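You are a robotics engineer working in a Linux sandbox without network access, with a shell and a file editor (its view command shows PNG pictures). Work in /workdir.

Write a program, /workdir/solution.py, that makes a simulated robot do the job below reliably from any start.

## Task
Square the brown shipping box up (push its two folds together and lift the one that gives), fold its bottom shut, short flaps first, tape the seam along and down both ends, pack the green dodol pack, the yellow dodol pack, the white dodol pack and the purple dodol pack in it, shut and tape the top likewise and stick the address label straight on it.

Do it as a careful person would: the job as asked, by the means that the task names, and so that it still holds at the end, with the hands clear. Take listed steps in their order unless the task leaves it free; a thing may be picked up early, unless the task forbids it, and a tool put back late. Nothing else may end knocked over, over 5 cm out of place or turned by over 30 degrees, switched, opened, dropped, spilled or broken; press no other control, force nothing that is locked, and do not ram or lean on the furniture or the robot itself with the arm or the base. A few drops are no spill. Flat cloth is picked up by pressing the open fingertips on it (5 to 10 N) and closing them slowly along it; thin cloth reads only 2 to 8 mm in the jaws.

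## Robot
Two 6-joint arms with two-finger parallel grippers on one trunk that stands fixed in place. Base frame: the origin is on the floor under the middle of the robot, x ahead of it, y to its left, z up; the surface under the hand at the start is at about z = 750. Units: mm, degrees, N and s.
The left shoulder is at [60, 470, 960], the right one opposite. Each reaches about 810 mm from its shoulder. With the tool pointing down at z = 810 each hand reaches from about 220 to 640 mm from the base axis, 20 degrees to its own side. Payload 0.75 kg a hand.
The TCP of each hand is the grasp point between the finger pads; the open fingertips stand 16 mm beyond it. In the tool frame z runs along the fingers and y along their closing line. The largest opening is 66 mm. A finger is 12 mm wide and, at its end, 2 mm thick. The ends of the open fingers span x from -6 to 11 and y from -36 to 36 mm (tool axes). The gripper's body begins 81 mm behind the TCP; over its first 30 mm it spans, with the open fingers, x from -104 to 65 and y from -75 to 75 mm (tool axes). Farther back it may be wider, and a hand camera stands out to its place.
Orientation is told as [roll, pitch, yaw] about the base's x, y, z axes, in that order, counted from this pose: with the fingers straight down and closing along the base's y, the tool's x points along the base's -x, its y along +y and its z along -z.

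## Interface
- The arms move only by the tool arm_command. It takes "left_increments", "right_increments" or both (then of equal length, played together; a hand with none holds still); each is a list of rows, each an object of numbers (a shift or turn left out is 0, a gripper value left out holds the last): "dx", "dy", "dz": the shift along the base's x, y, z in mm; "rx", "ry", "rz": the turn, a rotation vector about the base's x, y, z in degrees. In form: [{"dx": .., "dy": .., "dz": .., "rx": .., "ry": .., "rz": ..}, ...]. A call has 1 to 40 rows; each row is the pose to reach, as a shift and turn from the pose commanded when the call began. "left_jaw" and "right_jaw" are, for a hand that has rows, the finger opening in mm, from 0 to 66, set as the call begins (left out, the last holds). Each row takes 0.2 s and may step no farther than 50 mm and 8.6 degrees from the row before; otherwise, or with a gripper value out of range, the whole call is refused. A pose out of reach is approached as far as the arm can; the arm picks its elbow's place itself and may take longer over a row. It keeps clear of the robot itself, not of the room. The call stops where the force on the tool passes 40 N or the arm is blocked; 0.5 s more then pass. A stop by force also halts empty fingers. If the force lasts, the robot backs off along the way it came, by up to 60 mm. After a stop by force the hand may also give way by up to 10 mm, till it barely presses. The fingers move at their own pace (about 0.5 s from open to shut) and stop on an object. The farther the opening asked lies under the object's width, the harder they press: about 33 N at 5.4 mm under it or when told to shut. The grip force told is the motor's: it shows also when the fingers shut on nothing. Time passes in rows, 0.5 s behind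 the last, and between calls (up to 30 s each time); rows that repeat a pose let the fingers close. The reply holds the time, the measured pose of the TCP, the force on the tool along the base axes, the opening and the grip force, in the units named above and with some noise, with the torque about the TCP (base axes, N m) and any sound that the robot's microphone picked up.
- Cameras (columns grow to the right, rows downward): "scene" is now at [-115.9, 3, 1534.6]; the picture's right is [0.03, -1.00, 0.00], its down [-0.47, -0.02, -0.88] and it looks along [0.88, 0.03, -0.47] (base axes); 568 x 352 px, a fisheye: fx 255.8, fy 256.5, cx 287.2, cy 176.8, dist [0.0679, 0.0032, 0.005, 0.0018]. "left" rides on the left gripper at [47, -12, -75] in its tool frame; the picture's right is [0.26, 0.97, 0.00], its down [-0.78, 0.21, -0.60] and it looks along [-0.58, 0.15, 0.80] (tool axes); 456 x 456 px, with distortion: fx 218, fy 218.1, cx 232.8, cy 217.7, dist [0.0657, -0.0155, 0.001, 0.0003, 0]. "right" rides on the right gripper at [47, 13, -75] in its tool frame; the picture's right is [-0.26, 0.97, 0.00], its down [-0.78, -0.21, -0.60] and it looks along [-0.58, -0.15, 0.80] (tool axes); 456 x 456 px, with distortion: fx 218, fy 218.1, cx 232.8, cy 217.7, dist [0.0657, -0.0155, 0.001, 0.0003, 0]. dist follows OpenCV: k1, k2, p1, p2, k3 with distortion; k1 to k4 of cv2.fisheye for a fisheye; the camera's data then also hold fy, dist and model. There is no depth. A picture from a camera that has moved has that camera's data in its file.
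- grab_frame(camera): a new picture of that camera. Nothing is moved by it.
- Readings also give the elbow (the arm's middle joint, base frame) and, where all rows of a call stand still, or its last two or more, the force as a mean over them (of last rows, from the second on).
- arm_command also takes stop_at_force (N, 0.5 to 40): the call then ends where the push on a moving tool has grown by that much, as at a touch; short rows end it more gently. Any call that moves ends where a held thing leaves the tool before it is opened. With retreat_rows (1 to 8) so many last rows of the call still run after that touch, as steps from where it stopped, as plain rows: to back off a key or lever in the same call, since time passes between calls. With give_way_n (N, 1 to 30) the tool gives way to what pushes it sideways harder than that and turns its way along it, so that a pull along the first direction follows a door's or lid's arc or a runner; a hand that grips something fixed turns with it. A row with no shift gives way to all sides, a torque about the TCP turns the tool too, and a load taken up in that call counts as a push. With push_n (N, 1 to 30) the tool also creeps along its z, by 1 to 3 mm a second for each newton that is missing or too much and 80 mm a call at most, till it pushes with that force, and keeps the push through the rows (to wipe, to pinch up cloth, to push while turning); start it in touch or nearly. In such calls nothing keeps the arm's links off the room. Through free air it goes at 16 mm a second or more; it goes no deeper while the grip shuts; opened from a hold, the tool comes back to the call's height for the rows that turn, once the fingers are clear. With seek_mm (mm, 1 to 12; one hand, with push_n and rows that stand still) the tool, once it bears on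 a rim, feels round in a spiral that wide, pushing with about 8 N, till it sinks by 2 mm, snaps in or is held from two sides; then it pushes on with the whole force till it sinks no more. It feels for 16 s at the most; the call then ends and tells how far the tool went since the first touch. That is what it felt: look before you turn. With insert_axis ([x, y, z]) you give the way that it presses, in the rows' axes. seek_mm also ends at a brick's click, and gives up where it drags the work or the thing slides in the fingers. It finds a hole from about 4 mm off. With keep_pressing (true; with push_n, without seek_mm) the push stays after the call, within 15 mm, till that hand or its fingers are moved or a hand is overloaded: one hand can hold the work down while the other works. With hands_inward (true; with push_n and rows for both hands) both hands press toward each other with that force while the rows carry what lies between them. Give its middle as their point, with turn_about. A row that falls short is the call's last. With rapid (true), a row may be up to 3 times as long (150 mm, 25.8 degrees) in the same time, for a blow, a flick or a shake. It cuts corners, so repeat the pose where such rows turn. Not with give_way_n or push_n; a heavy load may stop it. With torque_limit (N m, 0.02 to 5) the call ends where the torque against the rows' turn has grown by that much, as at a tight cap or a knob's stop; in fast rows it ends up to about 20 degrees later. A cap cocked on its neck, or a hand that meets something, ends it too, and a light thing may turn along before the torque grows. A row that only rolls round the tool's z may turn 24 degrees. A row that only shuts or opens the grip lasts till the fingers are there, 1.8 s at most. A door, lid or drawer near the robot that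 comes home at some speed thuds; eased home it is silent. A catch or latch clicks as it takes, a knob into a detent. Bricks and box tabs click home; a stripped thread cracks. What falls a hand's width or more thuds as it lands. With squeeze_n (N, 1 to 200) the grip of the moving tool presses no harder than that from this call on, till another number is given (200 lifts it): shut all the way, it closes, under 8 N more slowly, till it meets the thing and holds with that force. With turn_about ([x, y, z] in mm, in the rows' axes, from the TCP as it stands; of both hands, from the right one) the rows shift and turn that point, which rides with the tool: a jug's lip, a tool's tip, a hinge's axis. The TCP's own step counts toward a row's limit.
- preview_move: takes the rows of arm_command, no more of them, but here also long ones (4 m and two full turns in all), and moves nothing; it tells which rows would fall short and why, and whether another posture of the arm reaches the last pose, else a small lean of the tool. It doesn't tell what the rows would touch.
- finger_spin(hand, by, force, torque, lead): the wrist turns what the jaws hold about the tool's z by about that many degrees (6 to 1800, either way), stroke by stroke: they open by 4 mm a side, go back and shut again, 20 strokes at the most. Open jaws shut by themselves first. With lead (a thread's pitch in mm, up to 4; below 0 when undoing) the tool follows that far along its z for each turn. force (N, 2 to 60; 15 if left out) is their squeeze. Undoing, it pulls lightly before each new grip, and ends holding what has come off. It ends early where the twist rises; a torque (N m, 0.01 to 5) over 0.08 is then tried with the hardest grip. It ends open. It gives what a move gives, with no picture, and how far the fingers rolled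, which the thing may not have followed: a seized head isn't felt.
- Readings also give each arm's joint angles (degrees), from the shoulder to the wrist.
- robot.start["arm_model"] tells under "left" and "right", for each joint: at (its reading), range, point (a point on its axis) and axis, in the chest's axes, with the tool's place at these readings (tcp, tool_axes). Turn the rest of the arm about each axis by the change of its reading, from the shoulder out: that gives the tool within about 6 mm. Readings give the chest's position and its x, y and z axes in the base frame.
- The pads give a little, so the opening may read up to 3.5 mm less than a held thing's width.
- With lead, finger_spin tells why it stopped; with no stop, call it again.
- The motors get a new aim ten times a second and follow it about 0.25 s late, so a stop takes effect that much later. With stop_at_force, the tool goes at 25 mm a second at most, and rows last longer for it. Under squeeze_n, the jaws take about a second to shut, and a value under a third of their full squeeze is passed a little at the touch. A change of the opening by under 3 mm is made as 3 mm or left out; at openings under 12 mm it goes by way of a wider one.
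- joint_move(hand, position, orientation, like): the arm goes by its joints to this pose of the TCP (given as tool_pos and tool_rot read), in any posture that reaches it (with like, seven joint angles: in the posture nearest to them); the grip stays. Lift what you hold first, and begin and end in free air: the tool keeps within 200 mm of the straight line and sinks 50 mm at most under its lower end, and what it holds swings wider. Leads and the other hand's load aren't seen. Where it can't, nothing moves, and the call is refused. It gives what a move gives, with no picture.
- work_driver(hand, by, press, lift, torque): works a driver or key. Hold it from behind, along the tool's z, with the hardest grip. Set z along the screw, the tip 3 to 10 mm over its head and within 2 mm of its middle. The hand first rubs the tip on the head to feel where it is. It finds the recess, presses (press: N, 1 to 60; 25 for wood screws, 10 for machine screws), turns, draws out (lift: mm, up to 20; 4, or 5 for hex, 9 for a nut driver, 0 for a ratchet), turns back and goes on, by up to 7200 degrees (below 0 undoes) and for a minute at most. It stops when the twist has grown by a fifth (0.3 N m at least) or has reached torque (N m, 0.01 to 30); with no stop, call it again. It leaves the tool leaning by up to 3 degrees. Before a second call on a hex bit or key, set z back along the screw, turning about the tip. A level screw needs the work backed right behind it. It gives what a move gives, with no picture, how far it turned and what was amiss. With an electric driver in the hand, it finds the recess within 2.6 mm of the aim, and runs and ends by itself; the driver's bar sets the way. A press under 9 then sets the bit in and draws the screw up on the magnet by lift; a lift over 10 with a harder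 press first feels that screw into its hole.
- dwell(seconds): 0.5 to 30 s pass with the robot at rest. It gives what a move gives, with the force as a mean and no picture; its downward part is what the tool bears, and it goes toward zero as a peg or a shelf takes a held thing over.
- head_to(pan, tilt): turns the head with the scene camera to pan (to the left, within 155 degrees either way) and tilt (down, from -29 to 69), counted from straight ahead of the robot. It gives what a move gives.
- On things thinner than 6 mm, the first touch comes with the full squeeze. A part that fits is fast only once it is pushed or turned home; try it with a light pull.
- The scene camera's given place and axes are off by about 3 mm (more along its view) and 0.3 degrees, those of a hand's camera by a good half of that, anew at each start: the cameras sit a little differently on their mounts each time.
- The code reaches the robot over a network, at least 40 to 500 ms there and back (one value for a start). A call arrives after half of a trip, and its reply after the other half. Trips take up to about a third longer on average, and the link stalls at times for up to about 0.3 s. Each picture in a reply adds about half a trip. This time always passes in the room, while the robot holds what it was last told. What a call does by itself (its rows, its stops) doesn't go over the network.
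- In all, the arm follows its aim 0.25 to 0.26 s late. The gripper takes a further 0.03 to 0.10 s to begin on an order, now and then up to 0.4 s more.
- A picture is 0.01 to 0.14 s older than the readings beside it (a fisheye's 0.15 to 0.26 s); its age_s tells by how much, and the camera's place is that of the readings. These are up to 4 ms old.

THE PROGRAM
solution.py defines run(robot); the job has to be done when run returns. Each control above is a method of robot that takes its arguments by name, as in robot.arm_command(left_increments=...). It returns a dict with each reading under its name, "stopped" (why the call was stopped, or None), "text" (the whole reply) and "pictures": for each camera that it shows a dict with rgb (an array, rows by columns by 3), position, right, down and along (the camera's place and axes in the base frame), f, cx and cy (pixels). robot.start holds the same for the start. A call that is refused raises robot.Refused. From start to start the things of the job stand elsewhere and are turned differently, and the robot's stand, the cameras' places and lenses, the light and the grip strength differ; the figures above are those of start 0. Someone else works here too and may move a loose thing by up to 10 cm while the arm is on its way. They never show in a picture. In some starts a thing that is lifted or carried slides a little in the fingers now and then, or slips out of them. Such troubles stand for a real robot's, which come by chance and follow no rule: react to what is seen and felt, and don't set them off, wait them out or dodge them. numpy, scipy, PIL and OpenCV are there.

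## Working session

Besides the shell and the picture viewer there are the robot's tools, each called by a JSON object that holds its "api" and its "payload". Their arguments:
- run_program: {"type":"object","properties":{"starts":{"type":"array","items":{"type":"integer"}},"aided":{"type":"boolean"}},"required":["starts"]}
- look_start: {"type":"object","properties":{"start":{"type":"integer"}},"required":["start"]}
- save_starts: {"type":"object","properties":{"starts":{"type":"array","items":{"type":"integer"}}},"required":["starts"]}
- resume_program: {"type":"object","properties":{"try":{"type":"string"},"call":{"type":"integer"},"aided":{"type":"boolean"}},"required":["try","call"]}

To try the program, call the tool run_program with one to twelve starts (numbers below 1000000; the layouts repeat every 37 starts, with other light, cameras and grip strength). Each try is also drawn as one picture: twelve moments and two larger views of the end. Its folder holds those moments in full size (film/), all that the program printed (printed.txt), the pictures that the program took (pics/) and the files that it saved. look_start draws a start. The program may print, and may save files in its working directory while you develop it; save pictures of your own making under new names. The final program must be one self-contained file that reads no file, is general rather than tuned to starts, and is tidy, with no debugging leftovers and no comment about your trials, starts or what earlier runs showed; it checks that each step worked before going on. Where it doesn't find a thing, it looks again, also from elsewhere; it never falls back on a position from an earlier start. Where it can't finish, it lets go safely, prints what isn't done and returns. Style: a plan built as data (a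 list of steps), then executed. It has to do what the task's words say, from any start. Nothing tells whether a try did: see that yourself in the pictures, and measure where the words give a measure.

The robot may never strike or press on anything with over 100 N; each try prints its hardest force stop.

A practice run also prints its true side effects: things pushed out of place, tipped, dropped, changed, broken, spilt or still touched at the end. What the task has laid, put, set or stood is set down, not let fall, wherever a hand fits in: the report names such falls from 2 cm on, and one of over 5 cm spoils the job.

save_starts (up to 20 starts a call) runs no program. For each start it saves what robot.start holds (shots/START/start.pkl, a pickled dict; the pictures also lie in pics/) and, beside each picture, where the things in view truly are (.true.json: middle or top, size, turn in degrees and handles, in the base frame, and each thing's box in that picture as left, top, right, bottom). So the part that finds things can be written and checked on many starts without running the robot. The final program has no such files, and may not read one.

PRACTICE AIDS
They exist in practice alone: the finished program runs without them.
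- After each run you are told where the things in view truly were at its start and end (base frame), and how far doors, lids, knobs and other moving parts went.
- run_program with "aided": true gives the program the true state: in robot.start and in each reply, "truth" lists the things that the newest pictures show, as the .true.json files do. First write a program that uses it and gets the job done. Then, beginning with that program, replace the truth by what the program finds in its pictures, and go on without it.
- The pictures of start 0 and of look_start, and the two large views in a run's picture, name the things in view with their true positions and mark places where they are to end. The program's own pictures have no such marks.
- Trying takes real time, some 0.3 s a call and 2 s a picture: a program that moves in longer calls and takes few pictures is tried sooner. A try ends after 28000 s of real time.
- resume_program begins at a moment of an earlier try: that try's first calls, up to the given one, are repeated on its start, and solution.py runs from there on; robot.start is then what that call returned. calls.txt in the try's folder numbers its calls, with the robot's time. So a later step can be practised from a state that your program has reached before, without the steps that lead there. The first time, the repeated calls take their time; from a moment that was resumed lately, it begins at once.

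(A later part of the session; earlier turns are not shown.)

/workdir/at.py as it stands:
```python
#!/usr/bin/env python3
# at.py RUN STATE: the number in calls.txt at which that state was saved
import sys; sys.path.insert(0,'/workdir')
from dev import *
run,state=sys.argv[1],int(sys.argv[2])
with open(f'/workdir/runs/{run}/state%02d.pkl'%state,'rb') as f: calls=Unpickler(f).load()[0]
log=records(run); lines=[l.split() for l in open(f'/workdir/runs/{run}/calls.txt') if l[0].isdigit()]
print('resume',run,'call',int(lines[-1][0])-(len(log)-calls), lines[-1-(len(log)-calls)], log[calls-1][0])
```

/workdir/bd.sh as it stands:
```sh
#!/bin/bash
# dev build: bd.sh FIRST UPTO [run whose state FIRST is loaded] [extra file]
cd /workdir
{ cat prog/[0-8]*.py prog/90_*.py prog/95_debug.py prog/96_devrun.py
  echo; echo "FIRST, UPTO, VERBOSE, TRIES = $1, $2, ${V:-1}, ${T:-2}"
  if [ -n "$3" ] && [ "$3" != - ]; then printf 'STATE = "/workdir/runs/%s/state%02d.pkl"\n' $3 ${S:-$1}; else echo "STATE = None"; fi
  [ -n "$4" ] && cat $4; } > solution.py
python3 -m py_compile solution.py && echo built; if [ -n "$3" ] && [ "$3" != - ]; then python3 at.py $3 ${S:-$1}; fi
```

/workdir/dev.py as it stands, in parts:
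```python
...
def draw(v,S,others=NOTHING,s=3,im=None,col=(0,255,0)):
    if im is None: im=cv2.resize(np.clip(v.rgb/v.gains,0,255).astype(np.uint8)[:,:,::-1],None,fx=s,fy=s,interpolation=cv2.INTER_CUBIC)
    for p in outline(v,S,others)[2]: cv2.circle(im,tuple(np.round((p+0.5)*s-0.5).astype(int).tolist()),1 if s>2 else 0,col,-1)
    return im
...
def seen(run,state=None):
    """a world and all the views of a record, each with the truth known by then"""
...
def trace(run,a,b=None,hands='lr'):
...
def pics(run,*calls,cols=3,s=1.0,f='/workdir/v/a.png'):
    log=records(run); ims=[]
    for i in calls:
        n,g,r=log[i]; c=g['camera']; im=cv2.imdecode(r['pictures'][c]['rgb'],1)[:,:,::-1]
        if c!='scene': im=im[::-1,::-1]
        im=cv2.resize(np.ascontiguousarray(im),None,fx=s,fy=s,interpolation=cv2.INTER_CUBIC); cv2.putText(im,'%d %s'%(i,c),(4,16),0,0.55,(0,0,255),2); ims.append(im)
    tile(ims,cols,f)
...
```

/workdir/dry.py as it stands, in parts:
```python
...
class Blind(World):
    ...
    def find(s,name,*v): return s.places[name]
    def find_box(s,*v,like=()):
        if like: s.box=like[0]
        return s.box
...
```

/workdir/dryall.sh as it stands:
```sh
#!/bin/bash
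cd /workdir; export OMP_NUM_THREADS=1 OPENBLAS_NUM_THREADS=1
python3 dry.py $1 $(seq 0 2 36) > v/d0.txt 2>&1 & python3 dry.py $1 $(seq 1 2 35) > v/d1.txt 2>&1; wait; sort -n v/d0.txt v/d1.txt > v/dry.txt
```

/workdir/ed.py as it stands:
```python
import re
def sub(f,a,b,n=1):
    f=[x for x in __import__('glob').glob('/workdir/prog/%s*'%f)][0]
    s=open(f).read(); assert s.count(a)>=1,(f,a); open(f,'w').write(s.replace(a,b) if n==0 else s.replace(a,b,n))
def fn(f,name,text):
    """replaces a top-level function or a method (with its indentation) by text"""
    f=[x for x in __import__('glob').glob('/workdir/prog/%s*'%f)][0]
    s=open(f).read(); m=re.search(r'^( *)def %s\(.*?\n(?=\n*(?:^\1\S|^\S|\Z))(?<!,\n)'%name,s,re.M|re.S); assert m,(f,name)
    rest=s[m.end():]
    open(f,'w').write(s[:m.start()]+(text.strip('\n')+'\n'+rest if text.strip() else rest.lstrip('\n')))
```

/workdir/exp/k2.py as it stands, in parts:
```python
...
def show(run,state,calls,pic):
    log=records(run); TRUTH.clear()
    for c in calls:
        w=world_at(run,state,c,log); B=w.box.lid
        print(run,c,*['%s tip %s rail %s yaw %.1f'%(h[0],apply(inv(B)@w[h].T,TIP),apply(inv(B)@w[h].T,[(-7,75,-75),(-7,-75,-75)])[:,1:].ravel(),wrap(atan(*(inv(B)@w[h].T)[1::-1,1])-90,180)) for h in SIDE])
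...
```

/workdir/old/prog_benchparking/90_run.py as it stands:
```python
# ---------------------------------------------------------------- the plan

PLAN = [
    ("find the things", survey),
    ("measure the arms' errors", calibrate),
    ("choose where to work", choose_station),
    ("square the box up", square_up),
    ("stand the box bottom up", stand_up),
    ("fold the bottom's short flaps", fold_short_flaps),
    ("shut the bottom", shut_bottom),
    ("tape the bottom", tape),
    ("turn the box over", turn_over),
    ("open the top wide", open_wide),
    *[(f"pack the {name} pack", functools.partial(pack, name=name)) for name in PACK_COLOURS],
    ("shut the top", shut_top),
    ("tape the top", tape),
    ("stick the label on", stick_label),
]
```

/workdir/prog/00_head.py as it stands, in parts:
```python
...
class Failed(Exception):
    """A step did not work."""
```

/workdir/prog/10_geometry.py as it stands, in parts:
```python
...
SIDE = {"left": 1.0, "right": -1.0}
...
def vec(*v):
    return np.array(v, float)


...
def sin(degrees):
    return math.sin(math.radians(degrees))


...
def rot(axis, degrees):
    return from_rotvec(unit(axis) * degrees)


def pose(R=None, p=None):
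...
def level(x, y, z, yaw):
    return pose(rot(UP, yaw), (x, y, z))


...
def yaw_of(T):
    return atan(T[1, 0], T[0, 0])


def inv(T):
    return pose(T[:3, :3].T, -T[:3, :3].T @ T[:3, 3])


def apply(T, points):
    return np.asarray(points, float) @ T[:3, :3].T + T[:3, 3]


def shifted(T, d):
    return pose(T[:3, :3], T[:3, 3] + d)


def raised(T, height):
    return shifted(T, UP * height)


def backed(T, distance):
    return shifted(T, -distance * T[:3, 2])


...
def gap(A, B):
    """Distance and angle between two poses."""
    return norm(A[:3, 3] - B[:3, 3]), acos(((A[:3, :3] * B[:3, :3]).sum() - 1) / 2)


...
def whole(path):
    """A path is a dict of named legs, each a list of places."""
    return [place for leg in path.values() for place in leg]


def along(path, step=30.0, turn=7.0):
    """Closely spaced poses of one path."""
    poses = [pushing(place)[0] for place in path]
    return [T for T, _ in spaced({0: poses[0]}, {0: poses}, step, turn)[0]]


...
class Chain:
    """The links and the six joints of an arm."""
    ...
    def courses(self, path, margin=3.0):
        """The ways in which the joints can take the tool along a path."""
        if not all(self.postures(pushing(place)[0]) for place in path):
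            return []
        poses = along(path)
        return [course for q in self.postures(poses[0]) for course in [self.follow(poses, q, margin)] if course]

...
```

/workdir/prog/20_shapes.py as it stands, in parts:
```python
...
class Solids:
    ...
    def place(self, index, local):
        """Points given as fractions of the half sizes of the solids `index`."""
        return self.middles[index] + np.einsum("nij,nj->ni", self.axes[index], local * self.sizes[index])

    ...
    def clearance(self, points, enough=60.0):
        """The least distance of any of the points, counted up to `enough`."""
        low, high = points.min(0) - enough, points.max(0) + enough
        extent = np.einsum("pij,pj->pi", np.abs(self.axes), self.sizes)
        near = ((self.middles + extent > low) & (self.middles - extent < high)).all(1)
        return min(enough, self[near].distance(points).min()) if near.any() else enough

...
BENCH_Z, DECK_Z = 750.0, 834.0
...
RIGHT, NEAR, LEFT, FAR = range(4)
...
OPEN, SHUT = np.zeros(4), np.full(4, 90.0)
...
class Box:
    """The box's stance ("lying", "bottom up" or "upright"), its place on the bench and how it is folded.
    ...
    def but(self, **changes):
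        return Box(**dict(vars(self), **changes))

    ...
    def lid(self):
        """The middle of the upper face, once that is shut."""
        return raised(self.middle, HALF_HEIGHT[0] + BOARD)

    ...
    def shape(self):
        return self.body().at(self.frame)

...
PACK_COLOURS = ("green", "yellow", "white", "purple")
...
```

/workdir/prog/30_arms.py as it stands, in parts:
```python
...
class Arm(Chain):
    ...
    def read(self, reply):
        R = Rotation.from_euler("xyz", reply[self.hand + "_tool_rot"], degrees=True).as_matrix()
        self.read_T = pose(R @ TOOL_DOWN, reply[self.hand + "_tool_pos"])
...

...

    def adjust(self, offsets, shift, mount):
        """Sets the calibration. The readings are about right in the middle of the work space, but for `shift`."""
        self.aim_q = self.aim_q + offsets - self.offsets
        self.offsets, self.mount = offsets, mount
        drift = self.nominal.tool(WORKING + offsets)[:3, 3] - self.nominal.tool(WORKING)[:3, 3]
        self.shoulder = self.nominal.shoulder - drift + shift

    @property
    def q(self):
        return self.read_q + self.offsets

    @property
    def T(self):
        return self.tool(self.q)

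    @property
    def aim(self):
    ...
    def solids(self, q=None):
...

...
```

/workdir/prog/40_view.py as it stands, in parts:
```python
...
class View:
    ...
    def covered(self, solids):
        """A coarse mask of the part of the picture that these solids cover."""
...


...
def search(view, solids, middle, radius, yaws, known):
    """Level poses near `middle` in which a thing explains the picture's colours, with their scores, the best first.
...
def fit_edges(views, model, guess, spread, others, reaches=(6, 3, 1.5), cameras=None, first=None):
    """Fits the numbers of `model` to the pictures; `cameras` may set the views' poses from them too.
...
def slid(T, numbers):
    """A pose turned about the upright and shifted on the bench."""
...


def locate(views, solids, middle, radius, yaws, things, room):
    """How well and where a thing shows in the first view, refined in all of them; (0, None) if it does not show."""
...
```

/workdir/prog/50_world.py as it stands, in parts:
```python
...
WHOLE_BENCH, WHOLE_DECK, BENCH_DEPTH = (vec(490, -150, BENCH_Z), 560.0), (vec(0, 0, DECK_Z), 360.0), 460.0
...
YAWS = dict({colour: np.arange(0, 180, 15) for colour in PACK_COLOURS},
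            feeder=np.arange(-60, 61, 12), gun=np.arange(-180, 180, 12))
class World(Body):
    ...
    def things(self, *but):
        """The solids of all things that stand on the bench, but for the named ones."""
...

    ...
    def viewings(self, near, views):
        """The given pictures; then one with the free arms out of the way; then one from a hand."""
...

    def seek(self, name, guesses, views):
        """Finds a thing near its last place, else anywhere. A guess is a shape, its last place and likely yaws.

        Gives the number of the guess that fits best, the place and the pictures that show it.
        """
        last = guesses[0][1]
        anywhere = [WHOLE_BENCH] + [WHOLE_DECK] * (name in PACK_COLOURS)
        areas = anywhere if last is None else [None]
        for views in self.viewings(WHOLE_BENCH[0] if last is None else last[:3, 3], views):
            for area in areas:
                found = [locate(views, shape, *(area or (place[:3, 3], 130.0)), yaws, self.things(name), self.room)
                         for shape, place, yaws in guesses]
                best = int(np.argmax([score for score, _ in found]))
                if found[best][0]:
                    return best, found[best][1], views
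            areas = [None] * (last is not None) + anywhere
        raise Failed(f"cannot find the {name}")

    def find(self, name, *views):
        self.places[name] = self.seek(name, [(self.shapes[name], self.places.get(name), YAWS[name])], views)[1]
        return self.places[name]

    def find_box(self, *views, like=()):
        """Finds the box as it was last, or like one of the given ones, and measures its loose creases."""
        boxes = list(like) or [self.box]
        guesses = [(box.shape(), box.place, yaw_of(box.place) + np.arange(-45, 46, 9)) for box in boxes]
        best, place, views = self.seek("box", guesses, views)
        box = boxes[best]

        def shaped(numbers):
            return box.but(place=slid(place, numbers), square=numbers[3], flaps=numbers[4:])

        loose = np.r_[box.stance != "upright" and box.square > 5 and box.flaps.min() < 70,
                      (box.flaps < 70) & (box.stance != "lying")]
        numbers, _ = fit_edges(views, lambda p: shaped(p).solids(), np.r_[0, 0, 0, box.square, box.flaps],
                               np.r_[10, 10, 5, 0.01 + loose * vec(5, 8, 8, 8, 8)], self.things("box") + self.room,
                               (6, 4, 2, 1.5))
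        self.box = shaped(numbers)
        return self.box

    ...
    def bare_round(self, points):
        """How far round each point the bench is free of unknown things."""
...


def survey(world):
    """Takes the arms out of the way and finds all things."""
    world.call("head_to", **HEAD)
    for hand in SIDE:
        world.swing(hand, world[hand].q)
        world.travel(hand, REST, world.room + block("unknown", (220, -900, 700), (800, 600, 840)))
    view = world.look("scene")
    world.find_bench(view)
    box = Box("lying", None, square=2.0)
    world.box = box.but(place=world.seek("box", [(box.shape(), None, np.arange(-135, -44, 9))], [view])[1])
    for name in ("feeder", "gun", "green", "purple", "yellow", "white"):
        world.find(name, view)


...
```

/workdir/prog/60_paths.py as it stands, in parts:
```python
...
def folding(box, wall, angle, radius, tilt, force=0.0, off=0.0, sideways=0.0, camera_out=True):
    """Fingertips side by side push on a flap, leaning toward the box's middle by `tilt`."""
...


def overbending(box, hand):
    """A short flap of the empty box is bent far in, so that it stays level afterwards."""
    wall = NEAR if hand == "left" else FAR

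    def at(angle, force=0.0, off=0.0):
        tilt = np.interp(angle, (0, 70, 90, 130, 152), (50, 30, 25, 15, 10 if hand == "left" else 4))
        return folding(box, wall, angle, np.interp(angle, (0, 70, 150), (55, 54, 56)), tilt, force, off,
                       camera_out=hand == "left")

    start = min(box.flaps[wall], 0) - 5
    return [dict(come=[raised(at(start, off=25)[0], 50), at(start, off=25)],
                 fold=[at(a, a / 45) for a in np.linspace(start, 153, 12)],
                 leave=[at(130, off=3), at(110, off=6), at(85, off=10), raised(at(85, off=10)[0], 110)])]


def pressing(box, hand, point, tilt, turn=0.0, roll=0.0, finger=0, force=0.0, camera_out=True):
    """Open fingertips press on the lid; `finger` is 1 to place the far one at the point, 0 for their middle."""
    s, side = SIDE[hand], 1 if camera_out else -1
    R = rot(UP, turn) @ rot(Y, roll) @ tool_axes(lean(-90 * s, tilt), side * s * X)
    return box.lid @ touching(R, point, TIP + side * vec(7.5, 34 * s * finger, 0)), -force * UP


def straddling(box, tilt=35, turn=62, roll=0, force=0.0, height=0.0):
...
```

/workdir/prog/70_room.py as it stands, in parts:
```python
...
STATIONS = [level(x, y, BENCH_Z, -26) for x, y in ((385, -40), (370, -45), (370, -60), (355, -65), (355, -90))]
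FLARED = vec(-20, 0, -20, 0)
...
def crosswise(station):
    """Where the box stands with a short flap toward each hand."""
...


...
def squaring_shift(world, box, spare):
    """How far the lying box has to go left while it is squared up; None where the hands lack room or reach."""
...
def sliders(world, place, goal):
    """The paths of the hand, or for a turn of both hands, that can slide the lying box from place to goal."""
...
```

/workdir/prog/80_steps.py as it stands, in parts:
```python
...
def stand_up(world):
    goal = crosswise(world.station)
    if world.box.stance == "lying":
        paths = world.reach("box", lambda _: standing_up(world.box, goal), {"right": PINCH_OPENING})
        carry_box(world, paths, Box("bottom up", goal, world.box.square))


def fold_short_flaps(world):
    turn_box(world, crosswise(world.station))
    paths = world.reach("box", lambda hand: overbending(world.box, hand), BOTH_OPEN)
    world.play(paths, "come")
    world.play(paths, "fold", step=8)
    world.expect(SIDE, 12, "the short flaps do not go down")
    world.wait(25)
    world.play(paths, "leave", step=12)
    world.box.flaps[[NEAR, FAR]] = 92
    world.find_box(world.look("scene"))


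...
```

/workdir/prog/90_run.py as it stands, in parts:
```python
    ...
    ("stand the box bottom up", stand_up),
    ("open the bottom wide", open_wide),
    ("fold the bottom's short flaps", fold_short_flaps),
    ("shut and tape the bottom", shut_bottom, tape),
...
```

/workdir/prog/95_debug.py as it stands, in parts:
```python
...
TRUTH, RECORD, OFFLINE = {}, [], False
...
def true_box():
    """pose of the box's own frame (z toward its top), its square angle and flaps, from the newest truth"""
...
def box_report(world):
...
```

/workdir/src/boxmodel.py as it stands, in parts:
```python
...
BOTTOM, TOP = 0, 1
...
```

```bash
cd /workdir; pkill -f dry.py; python3 - <<'EOF'
from ed import *
fn('70','fits_flat','')
fn('70','next_place','''
def next_place(world):
    """Where to slide the lying box next, on its way to a place at which it can be squared up."""
    here, fixed, outline = world.box.place, world.things("box"), world.box.shape().points(30)

    def room(*places):
        return fixed.clearance(np.concatenate([apply(place, outline) for place in places]))

    def fits(place, margin):
        points = apply(place, outline)
        return (place[0, 3] > world.near_edge + 95 and room(place) > margin
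                and world.bare_round(points[points[:, 0] > world.near_edge + 10]).min() > 0)

    def passable(A, B):
        return room(*along([A, B], 25, 5)) > min(6, room(A) - 2) and sliders(world, A, B)

    def straightened(place):
        return level(*place[:3, 3], -90)

    goals = sorted((level(x, y, BENCH_Z, yaw_of(here)) for x in range(375, 481, 15) for y in range(-300, 41, 20)),
                   key=lambda goal: gap(here, goal)[0])
    # A slide is never exact, so a place with room and reach to spare is better.
    for spare in (12, 6, 2):
        for goal in goals:
            if (fits(goal, 4 + spare) and squaring_shift(world, world.box.but(place=goal), spare) is not None
                    and passable(here, goal)):
                return goal
        if gap(here, straightened(here))[1] > 7:
            if passable(here, straightened(here)):
                return straightened(here)
            for goal in goals:
                farther = shifted(goal, vec(spare, -spare, 0))
                if (fits(goal, 4 + spare) and all(passable(T, straightened(T)) for T in (goal, farther))
                        and passable(here, goal)):
                    return goal
    raise Failed("the hands cannot get at the folds of the box")
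''')
EOF
time timeout 500 ./dryall.sh -5; sed 's/l:[gywp] //g; s/st 385,-40 //' v/dry.txt | cut -c1-170 | grep -E "LR|FAIL|Trace|^(1|31|33|35) "
```

```text
1 R 435,-176,-102>435,-120,-102 sq 435,-120,-102 t296 cpu2
6 R 456,-292,-121>420,-260,-121 LR 420,-260,-121>420,-260,-90 R 420,-260,-90>420,-220,-90 sq 420,-220,-90 t361 cpu6
18 LR 490,-226,-114>490,-226,-90 R 490,-226,-90>465,-220,-90 sq 465,-195,-90 t340 cpu4
23 st 370,-45 R 472,-350,-113>405,-280,-113 LR 405,-280,-113>405,-280,-90 sq 405,-255,-90 t366 cpu3
31 R 508,-259,-109>390,-220,-109 sq 398,-196,-109 t303 cpu3
33 R 448,-190,-111>375,-180,-111 sq 375,-180,-111 t296 cpu3
35 R 453,-133,-81>420,-120,-81 sq 420,-120,-81 t305 cpu3
36 st 355,-65 R 482,-318,-105>420,-280,-105 LR 420,-280,-105>420,-280,-90 R 420,-280,-90>405,-280,-90 sq 405,-255,-90 t371 cpu4
real	1m10.053s
user	2m9.885s
sys	0m0.343s
```

```bash
cd /workdir; T=1 ./bd.sh 5 10 067_start20
```

```text
built
resume 067_start20 call 155 ['155', '513.5', 's', 'grab_frame'] grab_frame
```

{"api": "resume_program", "payload": {"try": "067_start20", "call": 155, "aided": true}}

```text
start 20: the program ran to its end; ended at 662 s after 56 calls; force stops 0; side effects: order back is still touched; order back bottom is still touched; order right bottom is still touched; order soursop is still touched; order ginger is still touched; order coconut is still touched; picture: runs/069_start20/film.png
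truly, at the start (base frame, mm): brown shipping box middle [432.0, -9.0, 752.0], turned -85.0 degrees; green dodol pack middle [311.0, 299.0, 768.0], turned 112.0 degrees; brown shipping box inside top [390.0, -13.0, 833.0], turned -85.0 degrees; yellow dodol pack middle [347.0, 173.0, 768.0], turned 86.0 degrees; white dodol pack middle [416.0, 288.0, 768.0], turned -13.0 degrees; purple dodol pack middle [472.0, 182.0, 768.0], turned -49.0 degrees; address label middle [576.0, 194.0, 825.0], turned -87.0 degrees; brown shipping box left bottom flap middle [344.0, 14.0, 758.0], turned to 0.0 degrees (shut 90.0, open 0.0); brown shipping box front bottom flap middle [343.0, -16.0, 752.0], turned to 0.0 degrees (shut 90.0, open 0.0); brown shipping box left wall middle [429.0, 21.0, 758.0], turned to 2.0 degrees (shut 90.0, open 0.0); brown shipping box back bottom flap middle [356.0, -176.0, 761.0], turned to 0.0 degrees (shut 90.0, open 0.0); brown shipping box back wall middle [444.0, -169.0, 761.0], turned to 178.0 degrees (shut 90.0, open 0.0); brown shipping box left top flap middle [514.0, 27.0, 758.0], turned to 0.0 degrees (shut 90.0, open 0.0); brown shipping box front top flap middle [520.0, -2.0, 752.0], turned to 0.0 degrees (shut 90.0, open 0.0); brown shipping box back top flap middle [533.0, -162.0, 761.0], turned to 0.0 degrees (shut 90.0, open 0.0); label feeder middle [614.0, 195.0, 787.0], turned -87.0 degrees
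truly, at the end (base frame, mm): brown shipping box middle [269.0, -61.0, 879.0], turned -34.0 degrees; green dodol pack middle [58.0, 78.0, 851.0], turned 90.0 degrees; brown shipping box inside top [315.0, 7.0, 920.0], turned -34.0 degrees; yellow dodol pack middle [-42.0, 79.0, 851.0], turned 90.0 degrees; white dodol pack middle [57.0, 208.0, 851.0], turned -90.0 degrees; purple dodol pack middle [-41.0, 208.0, 851.0], turned -90.0 degrees; address label middle [576.0, 194.0, 825.0], turned -87.0 degrees; brown shipping box right wall middle [440.0, -131.0, 879.0], turned to 29.3 degrees (shut 90.0, open 0.0); brown shipping box right bottom flap middle [441.0, -124.0, 963.0], turned to 8.7 degrees (shut 90.0, open 0.0); brown shipping box back bottom flap middle [437.0, -63.0, 965.0], turned to -15.2 degrees (shut 90.0, open 0.0); brown shipping box back wall middle [430.0, -72.0, 878.0], turned to 150.7 degrees (shut 90.0, open 0.0); brown shipping box left bottom flap middle [258.0, -16.0, 961.0], turned to 19.8 degrees (shut 90.0, open 0.0); brown shipping box front bottom flap middle [263.0, -70.0, 966.0], turned to -17.1 degrees (shut 90.0, open 0.0); brown shipping box left wall middle [259.0, -3.0, 879.0], turned to 29.3 degrees (shut 90.0, open 0.0); brown shipping box right top flap middle [439.0, -136.0, 794.0], turned to -5.8 degrees (shut 90.0, open 0.0); brown shipping box back top flap middle [426.0, -78.0, 790.0], turned to 8.6 degrees (shut 90.0, open 0.0)
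truly, parts that move: brown shipping box left bottom flap turns from 90 (shut) to 0 (open) degrees: 0 at the start, 0 to 20.9 on the way, 19.8 at the end; brown shipping box front bottom flap turns from 90 (shut) to 0 (open) degrees: 0 at the start, -33.8 to 0.7 on the way, -17.1 at the end; brown shipping box left wall turns from 90 (shut) to 0 (open) degrees: 2 at the start, 2 to 135 on the way, 29.3 at the end; brown shipping box back bottom flap turns from 90 (shut) to 0 (open) degrees: 0 at the start, -30.4 to 1.1 on the way, -15.2 at the end; brown shipping box back wall turns from 90 (shut) to 0 (open) degrees: 178 at the start, 45 to 178 on the way, 150.7 at the end; brown shipping box left top flap turns from 90 (shut) to 0 (open) degrees: 0 at the start, 0 to 0 on the way, 0 at the end; brown shipping box front top flap turns from 90 (shut) to 0 (open) degrees: 0 at the start, -0.8 to 0.8 on the way, 0.8 at the end; brown shipping box back top flap turns from 90 (shut) to 0 (open) degrees: 0 at the start, 0 to 8.7 on the way, 8.6 at the end
    3 box b 376 -69 -90 sq 90 [1 0 2 1] TRUE sq 90 [0 0 0 0] err -3.5 0.6 0.0 yaw -0.4 tilt 0
    11 box b 385 -41 -26 sq 92 [ 0 -1  1  0] TRUE sq 88 [0 0 0 0] err -2.2 2.8 0.0 yaw -0.2 tilt 0
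    19 box b 387 -41 -26 sq 91 [3 0 1 1] TRUE sq 88 [0 0 0 0] err -0.6 2.9 0.0 yaw -0.2 tilt 0
    27 box b 595 -111 -15 sq 102 [-16  -1  -5   0]
5 open the bottom wide call 27 t 592 
    33 box b 387 -37 -16 sq 101 [-17  -3 -14   0]
    36 box b 388 -36 -16 sq 101 [-17  -3 -13   0] TRUE sq 79 [-17   0 -15   0] err -1.4 3.2 -0.0 yaw -0.2 tilt 0
    44 box b 370 -71 -90 sq 101 [-17   1 -13   1] TRUE sq 79 [-17   0 -15   0] err -3.8 -1.2 0.0 yaw 0.1 tilt 0
    51 box b 371 -71 -90 sq 101 [-15   1 -15   0] TRUE sq 79 [-17   0 -15   0] err -4.1 0.0 -0.0 yaw 0.1 tilt 0
FAILED 53 the short flaps do not go down ['fold_short_flaps', 'expect'] 
    box b 371 -71 -90 sq 101 [-15   1 -15   0] TRUE sq 29 [ 20 -15   9 -17] err 4.2 21.7 0.3 yaw -55.7 tilt 1 low [ 1 -6  9  0]
```

```bash
cd /workdir; python3 - <<'EOF'
from dev import *
trace('069_start20',16,57)
pics('069_start20',19,27,33,49,50,51,54,55,56)
EOF
```

```text
16 arm_c t560 l [ 373   36 1057] F[-6  5 -2] j65.8 | r [ 319  -76 1061] F[ 8 12  5] j66.0
17 pic left
18 pic right
19 pic scene
20 arm_c t564 l [370  30 997] F[ 12 -14   4] j65.8 | r [323 -72 999] F[1 1 5] j66.0
21 arm_c t567 l [387  72 984] F[  8 -12   8] j65.8 | r [ 304 -119  984] F[ 8 10  6] j65.5
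22 dwell t576 l [388  74 984] F[ 4 -7  4] j65.8 | r [ 303 -120  983] F[6 7 2] j65.8
23 arm_c t578 l [ 386   58 1060] F[-14  13  -9] j65.8 | r [ 309  -98 1067] F[ 0  1 -7] j66.0
24 arm_c t586 l [ 357  526 1173] F[8 0 6] j65.8 | r [ 310  -99 1071] F[ 2  3 -3] j66.0
25 arm_c t592 l [ 356  527 1172] F[6 0 5] j65.8 | r [ 371 -523 1177] F[ 2  0 -6] j66.0
26 pic scene
27 pic scene
28 arm_c t596 l [ 355  527 1172] F[6 1 3] j65.8 | r [ 370 -524 1179] F[ 6 -1  1] j40.0
29 arm_c t604 l [ 354  527 1172] F[4 0 2] j65.8 | r [ 569 -210 1052] F[16  8  5] j40.0
30 pic right
31 pic scene
32 arm_c t612 l [ 354  527 1173] F[4 1 1] j65.8 | r [ 371 -525 1176] F[ 9 -1  6] j40.0
33 pic scene
34 arm_c t620 l [ 353  527 1173] F[2 1 0] j65.8 | r [ 359 -139 1048] F[1 0 4] j40.0
35 pic right
36 pic scene
37 arm_c t623 l [ 353  527 1173] F[2 0 1] j65.8 | r [ 358 -136  989] F[ 0 -1  5] j40.0
38 arm_c t624 l [ 353  527 1173] F[3 0 0] j65.8 | r [ 359 -135  988] F[3 2 9] j2.3
39 arm_c t626 l [ 353  527 1173] F[3 0 1] j65.8 | r [ 358 -135 1007] F[ 2  1 -8] j2.3
40 arm_c t630 l [ 353  527 1173] F[2 0 0] j65.8 | r [ 272  -73 1008] F[ -2 -11  -5] j2.3
41 arm_c t631 l [ 353  527 1173] F[2 0 1] j65.8 | r [272 -73 990] F[1 1 7] j2.3
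42 arm_c t632 l [ 353  527 1173] F[3 0 1] j65.8 | r [272 -72 988] F[-2 -4  0] j40.5
43 arm_c t634 l [ 353  527 1173] F[ 1 -1  1] j65.8 | r [ 272  -73 1047] F[ 1  2 -6] j40.5
44 pic scene
45 arm_c t641 l [ 367   87 1031] F[2 0 5] j65.8 | r [ 272  -73 1051] F[ 2  2 -4] j40.5
46 arm_c t642 l [ 366   86 1030] F[1 0 5] j65.8 | r [ 272  -73 1051] F[ 4 10  4] j66.0
47 arm_c t651 l [ 366   86 1028] F[0 1 2] j65.8 | r [ 369 -240 1071] F[3 1 4] j66.0
48 arm_c t652 l [ 366   86 1028] F[-2  2  3] j65.8 | r [ 369 -240 1030] F[0 0 5] j66.0
49 pic left
50 pic right
51 pic scene
52 arm_c t655 l [367  85 982] F[ 2 -1  4] j65.8 | r [ 371 -241  981] F[ 2 -1  4] j66.0
53 arm_c t661 l [379   1 940] F[-8 10 28] j66.0 | r [ 376 -149  918] F[-9 -4 19] j66.0
54 pic scene
55 pic left
56 pic right
```

View /workdir/v/a.png

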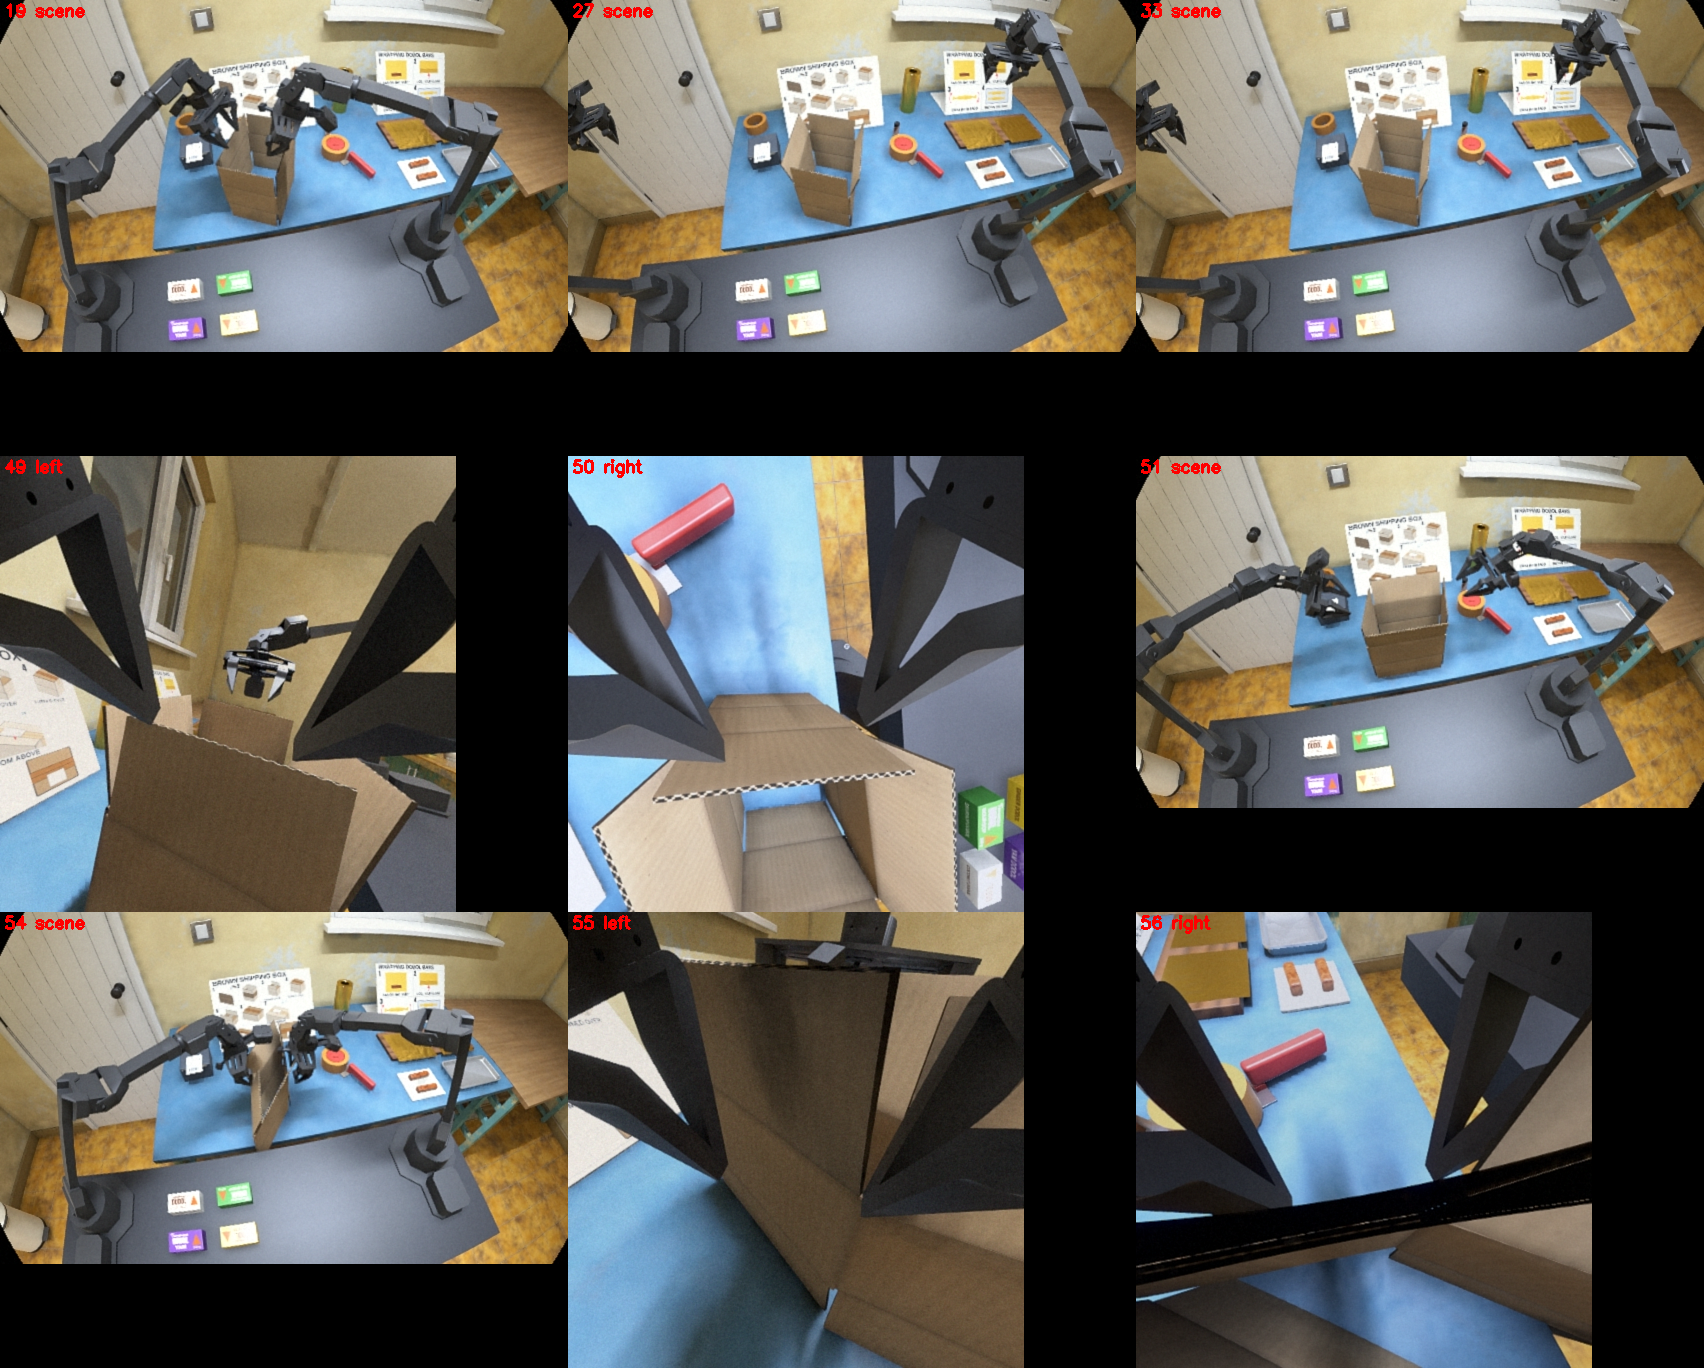

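```bash
cd /workdir
python3 - <<'EOF'
from ed import *
sub('90','''    ("open the bottom wide", open_wide),\n''','')
fn('60','overbending','''
def overbending(box, hand):
    """A short flap of the empty box is bent far in, so that it stays level afterwards.

    The hand only just fits between the long flaps, so it dips in with one side first.
    """
    wall = NEAR if hand == "left" else FAR

    def at(angle, force=0.0, off=0.0):
        tilt = np.interp(angle, (0, 70, 90, 130, 152), (50, 30, 25, 15, 10 if hand == "left" else 4))
        T, push = folding(box, wall, angle, np.interp(angle, (0, 70, 150), (55, 54, 56)), tilt, force, off,
                          camera_out=hand == "left")
        roll, aside = (np.interp(angle, (30, 60, 85, 100, 115, 140), values) * (off == 0)
                       for values in ((0, 12, 12, 12, 12, 0), (0, 7, 7, -6, -6, 0)))
        knuckles = pose(box.lid[:3, :3], backed(T, 75)[:3, 3])
        return knuckles @ pose(rot(X, roll), (0, aside, 33 * sin(roll))) @ inv(knuckles) @ T, push

    start = min(box.flaps[wall], 0) - 5
    return [dict(come=[raised(at(start, off=25)[0], 50), at(start, off=25)],
                 fold=[at(a, a / 45) for a in np.linspace(start, 153, 22)],
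                 leave=[at(130, off=3), at(110, off=6), at(85, off=10), raised(at(85, off=10)[0], 110)])]
''')
sub('80','Box("bottom up", goal, world.box.square)','Box("bottom up", goal, 180 - world.box.square)')
EOF
python3 - <<'EOF'
from dev import *
b=Box('bottom up',crosswise(STATIONS[0]))
P=np.array([(x,y,z) for y in (-75,75) for x in (-30,15) for z in (-75,)])
for h in SIDE:
    p=overbending(b,h)[0]; print(h,len(Chain(h).courses(whole(p))))
    for a,(T,_) in list(zip(np.linspace(-5,153,22),p['fold']))[8:]:
        Q=apply(inv(b.lid)@T,P); print('%4.0f'%a,*['%s'%np.round(q-(0,0,77.5)).astype(int) for q in Q])
EOF
```

```text
left 1
  55 [-91 -71  35] [-128  -66   10] [-91  77  62] [-128   81   37]
  63 [-84 -70  29] [-122  -65    6] [-84  77  60] [-122   82   37]
  70 [-77 -69  24] [-116  -65    2] [-77  77  56] [-116   82   34]
  78 [-71 -69  19] [-111  -65   -2] [-71  77  50] [-111   82   29]
  85 [-66 -69  13] [-107  -65   -6] [-66  77  44] [-107   81   25]
  93 [-62 -76   7] [-103  -72  -11] [-62  71  38] [-103   75   20]
 100 [-59 -82   1] [-100  -78  -16] [-59  65  32] [-100   69   15]
 108 [-56 -82  -6] [-98 -78 -22] [-56  65  25] [-98  68  10]
 115 [-54 -81 -13] [-96 -78 -27] [-54  66  18] [-96  68   4]
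 123 [-53 -80 -17] [-96 -78 -29] [-53  69   5] [-96  71  -8]
 130 [-53 -78 -20] [-96 -77 -32] [-53  72  -8] [-96  73 -20]
 138 [-53 -76 -24] [-97 -75 -34] [-53  74 -22] [-97  75 -32]
 145 [-55 -75 -29] [-99 -75 -38] [-55  75 -29] [-99  75 -38]
 153 [-58 -75 -35] [-102  -75  -42] [-58  75 -35] [-102   75  -42]
right 1
  55 [146 -65  -2] [109 -69  23] [146  83  24] [109  78  49]
  63 [141 -63  -6] [102 -68  18] [141  84  26] [102  79  49]
  70 [135 -63  -8] [ 96 -68  14] [135  83  23] [96 79 45]
  78 [131 -63 -12] [ 91 -68   9] [131  83  19] [91 79 40]
  85 [127 -64 -16] [ 86 -68   4] [127  83  15] [86 79 35]
  93 [123 -71 -20] [ 82 -74  -2] [123  76  11] [82 72 29]
 100 [120 -77 -25] [ 79 -81  -8] [120  70   7] [79 66 23]
 108 [118 -77 -29] [ 76 -80 -14] [118  70   2] [76 66 18]
 115 [117 -77 -34] [ 75 -80 -20] [117  69  -3] [75 67 11]
 123 [117 -77 -36] [ 74 -79 -23] [117  71 -14] [74 70 -1]
 130 [117 -76 -38] [ 74 -77 -26] [117  73 -26] [ 74  72 -14]
 138 [116 -75 -38] [ 71 -76 -29] [116  75 -35] [ 71  74 -26]
 145 [115 -75 -39] [ 70 -75 -34] [115  75 -39] [ 70  75 -34]
 153 [115 -75 -42] [ 70 -75 -39] [115  75 -42] [ 70  75 -39]
```

```bash
cd /workdir; python3 - <<'EOF'
from ed import *
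sub('60','''np.interp(angle, (30, 60, 85, 100, 115, 140), values) * (off == 0)
                       for values in ((0, 12, 12, 12, 12, 0), (0, 7, 7, -6, -6, 0)))''','''np.interp(angle, (30, 55, 88, 105, 120, 145), values) * (off == 0)
                       for values in ((0, 12, 12, 12, 12, 0), (0, 6, 6, -6, -6, 0)))''')
EOF
python3 - <<'EOF'
from dev import *
w,views=seen('069_start20',5)
v=[x for x in views if x.call==26][0]
b=Box('bottom up',level(387,-41,750,-26),91,FLARED)
w.box=b
known=v.covered(w.things('box'))
for s,T in search(v,b.shape(),b.place[:3,3],130,yaw_of(b.place)+np.arange(-45,46,9),known): print(round(s,2),T[:2,3],yaw_of(T))
for place,sq in ((level(387,-37,750,-16),101),(level(387,-38,750,-21),91)):
    n,c=fit_edges([v],lambda p:b.but(place=slid(place,p),square=sq).solids(),np.zeros(3),(10,10,10),w.things('box')+w.room,(4,2,1.5)); print(n,c)
EOF
```

```text
Traceback (most recent call last):
  File "<stdin>", line 2, in <module>
  File "/workdir/dev.py", line 74, in seen
    if state is not None: load_state(w,f'/workdir/runs/{run}/state%02d.pkl'%state)
                          ~~~~~~~~~~^^^^^^^^^^^^^^^^^^^^^^^^^^^^^^^^^^^^^^^^^^^^^^
  File "95_debug.py", line 95, in load_state
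    def trace(run,a,b=None,hands='lr'):
             ^^^^^^^^^^^^^^^^
FileNotFoundError: [Errno 2] No such file or directory: '/workdir/runs/069_start20/state05.pkl'
```

```bash
cd /workdir; python3 - <<'EOF'
from dev import *
w,views=seen('069_start20',6)
v=[x for x in views if x.call==26][0]
b=Box('bottom up',level(387,-41,750,-26),91,FLARED)
w.box=b
known=v.covered(w.things('box'))
for s,T in search(v,b.shape(),b.place[:3,3],130,yaw_of(b.place)+np.arange(-45,46,9),known): print(round(s,2),T[:2,3],yaw_of(T))
for place,sq in ((level(387,-37,750,-16),101),(level(387,-38,750,-21),91)):
    n,c=fit_edges([v],lambda p:b.but(place=slid(place,p),square=sq).solids(),np.zeros(3),(10,10,10),w.things('box')+w.room,(4,2,1.5)); print(n,c)
print(locate([v],b.shape(),*WHOLE_BENCH,yaw_of(b.place)+np.arange(-45,46,9),w.things('box'),w.room))
im=draw(v,b.but(place=level(595,-111,750,-15)).solids(),s=3); cv2.imwrite('v/a.png',im[100:800,400:1300])
EOF
```

```text
1.02 [387.  -34.8] -16.999999999999993
[ 0.4  0.9 -0.3] [[205 149]]
[ 0.9 -1.1  1.1] [[203  68]]
(np.float64(1.1043391009323469), array([[   1. ,    0.3,    0. ,  596.8],
       [  -0.3,    1. ,    0. , -111.3],
       [   0. ,    0. ,    1. ,  750. ],
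       [   0. ,    0. ,    0. ,    1. ]]))
```

View /workdir/v/a.png

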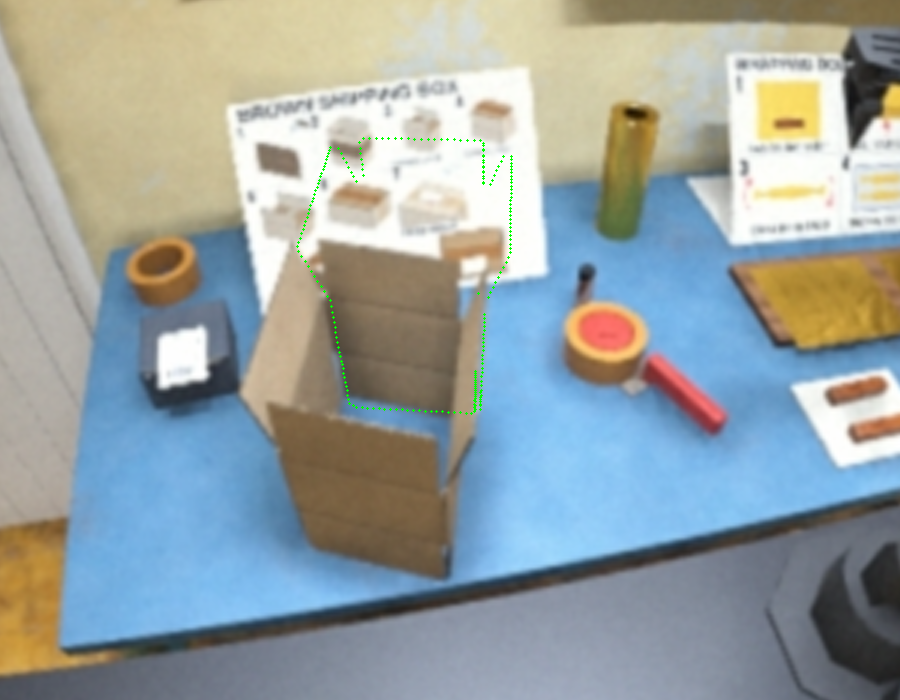

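```bash
cd /workdir; python3 - <<'EOF'
from ed import *
fn('40','locate','''
def locate(views, shaped, loose, area, yaws, things, room):
    """How well and where a thing shows in the first view, refined in all of them; a score of 0 if it does not show.

    `shaped` gives its solids from the changes of its creases, which are as uncertain as `loose` says.
    """
    view, solids, found = views[0], shaped(0 * loose), [(0.0, None, None)]
    known, rough = view.covered(things), []
    for score, T in search(view, solids, *area, yaws, known):
        if score > 0.2:
            rough += search(view, solids, T[:3, 3], 25, yaw_of(T) + np.arange(-12, 13, 3), known)[:1]
    for score, T in rough:
        if score > (0.65 if len(loose) else 0.35):
            spread = np.r_[10, 10, 10, loose]
            numbers, counts = fit_edges(views, lambda p: shaped(p[3:]).at(slid(T, p)), 0 * spread, spread, things + room,
                                        (6, 6, 4, 2, 1.5) if len(loose) else (4, 2, 1.5) if view.fisheye else (9, 4, 2))
            expected, fitting = counts.sum(0)
            if fitting >= max(12, 0.45 * expected):
                found.append((score + fitting / expected, slid(T, numbers), numbers[3:]))
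    return max(found, key=lambda option: option[0])
''')
fn('50','seek','''
    def seek(self, name, guesses, views):
        """Finds a thing near its last place, else anywhere. A guess is a shape, its looseness, last place and yaws.

        Gives the number of the guess that fits best, the place and the changes of its creases.
        """
        last = guesses[0][2]
        anywhere = [WHOLE_BENCH] + [WHOLE_DECK] * (name in PACK_COLOURS)
        areas = anywhere if last is None else [None]
        for views in self.viewings(WHOLE_BENCH[0] if last is None else last[:3, 3], views):
            for area in areas:
                found = [locate(views, shaped, loose, area or (place[:3, 3], 130.0), yaws, self.things(name), self.room)
                         for shaped, loose, place, yaws in guesses]
                best = int(np.argmax([score for score, *_ in found]))
                if found[best][0]:
                    return best, *found[best][1:]
            areas = [None] * (last is not None) + anywhere
        raise Failed(f"cannot find the {name}")
''')
fn('50','find','''
    def find(self, name, *views):
        guess = (lambda _: self.shapes[name], np.zeros(0), self.places.get(name), YAWS[name])
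        self.places[name] = self.seek(name, [guess], views)[1]
''')
fn('50','find_box','''
    def find_box(self, *views, like=()):
        """Finds the box as it was last, or like one of the given ones, and measures its loose creases."""
        boxes = list(like) or [self.box]
        guesses = [(lambda change, box=box: box.bent(change).shape(), box.looseness, box.place,
                    np.arange(-45, 46, 9) + (-90 if box.place is None else yaw_of(box.place))) for box in boxes]
        best, place, change = self.seek("box", guesses, views)
        self.box = boxes[best].bent(change).but(place=place)
        return self.box
''')
sub('50','''    box = Box("lying", None, square=2.0)
    world.box = box.but(place=world.seek("box", [(box.shape(), None, np.arange(-135, -44, 9))], [view])[1])
''','''    world.find_box(view, like=[Box("lying", None, square=2.0)])
''')
sub('20','''    @property
    def frame(self):''','''    def bent(self, change):
        return self.but(square=self.square + change[0], flaps=self.flaps + change[1:])

    @property
    def looseness(self):
        """How far the walls and the upper flaps may have moved unseen."""
        walls = self.stance != "upright" and self.square > 5 and self.flaps.min() < 70
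        return 0.01 + np.r_[5 * walls, 8 * (self.flaps < 70) * (self.stance != "lying")]

    @property
    def frame(self):''')
s=open('dry.py').read()
EOF
grep -n "world.find(.*)\.\|= world.find(\|= self.find(" prog/*.py
python3 - <<'EOF'
from dev import *
w,views=seen('069_start20',6)
import time
for v in views:
    if v.camera!='scene' or v.call>52: continue
    TRUTH.clear(); TRUTH.update(v.truth); t=true_box()
    if t is None: continue
    T=t[0]
    for fl in (OPEN,FLARED):
        b=Box('bottom up',level(T[0,3]+20,T[1,3]-20,750,-26 if v.call in range(9,40) else -90),90,fl); t0=time.time()
        r=locate([v],lambda c:b.bent(c).shape(),b.looseness,(b.place[:3,3],130),yaw_of(b.place)+np.arange(-45,46,9),w.things('box'),w.room)
        if r[0]: w.box=b.bent(r[2]).but(place=r[1]); print(v.call,round(r[0],2),box_report(w),'%.1fs'%(time.time()-t0))
        else: print(v.call,'none')
EOF
```

```text
3 1.87 box b 374 -70 -90 sq 91 [0 0 0 2] TRUE sq 90 [0 0 0 0] err -2.6 -1.0 0.0 yaw -0.3 tilt 0 0.4s
3 1.82 box b 374 -70 -90 sq 91 [-12   0 -20   2] TRUE sq 90 [0 0 0 0] err -2.3 -0.9 0.0 yaw -0.3 tilt 0 0.4s
11 2.0 box b 385 -41 -26 sq 92 [ 0 -1  1  0] TRUE sq 88 [0 0 0 0] err -2.2 2.7 0.0 yaw -0.2 tilt 0 0.5s
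11 1.69 box b 385 -41 -26 sq 92 [-20  -1   1   0] TRUE sq 88 [0 0 0 0] err -2.2 2.7 0.0 yaw -0.2 tilt 0 0.5s
19 1.87 box b 385 -41 -26 sq 92 [ 0 -2  0  0] TRUE sq 88 [0 0 0 0] err -1.9 2.6 0.0 yaw -0.1 tilt 0 0.4s
19 1.56 box b 385 -41 -25 sq 92 [-17  -2   0   1] TRUE sq 88 [0 0 0 0] err -2.0 2.7 0.0 yaw -0.1 tilt 0 0.4s
31 1.75 box b 385 -42 -20 sq 98 [-12  -2 -14   3] TRUE sq 79 [-17   0 -15   0] err -1.4 -3.4 0.0 yaw -4.6 tilt 0 0.5s
31 1.98 box b 387 -37 -16 sq 101 [-17  -3 -14   0] TRUE sq 79 [-17   0 -15   0] err -1.9 2.7 0.0 yaw -0.4 tilt 0 0.5s
36 1.91 box b 387 -36 -16 sq 101 [-17  -3 -14   1] TRUE sq 79 [-17   0 -15   0] err -2.1 2.4 -0.0 yaw -0.0 tilt 0 0.5s
36 1.89 box b 387 -36 -16 sq 101 [-17  -3 -14   0] TRUE sq 79 [-17   0 -15   0] err -2.2 2.4 -0.0 yaw -0.1 tilt 0 0.4s
44 1.68 box b 370 -71 -90 sq 101 [ 0  0 -1  1] TRUE sq 79 [-17   0 -15   0] err -3.7 -1.3 0.0 yaw 0.2 tilt 0 0.4s
44 1.64 box b 370 -71 -90 sq 101 [-17   1 -20   1] TRUE sq 79 [-17   0 -15   0] err -4.2 -1.2 0.0 yaw 0.3 tilt 0 0.4s
51 2.05 box b 370 -71 -90 sq 100 [  0   1 -13   1] TRUE sq 79 [-17   0 -15   0] err -4.2 -0.8 -0.0 yaw -0.2 tilt 0 0.4s
51 2.07 box b 370 -71 -90 sq 100 [-18   1 -14   1] TRUE sq 79 [-17   0 -15   0] err -4.3 -0.8 -0.0 yaw -0.2 tilt 0 0.4s
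```

```bash
cd /workdir; T=1 ./bd.sh 5 9 067_start20
```

```text
built
resume 067_start20 call 155 ['155', '513.5', 's', 'grab_frame'] grab_frame
```

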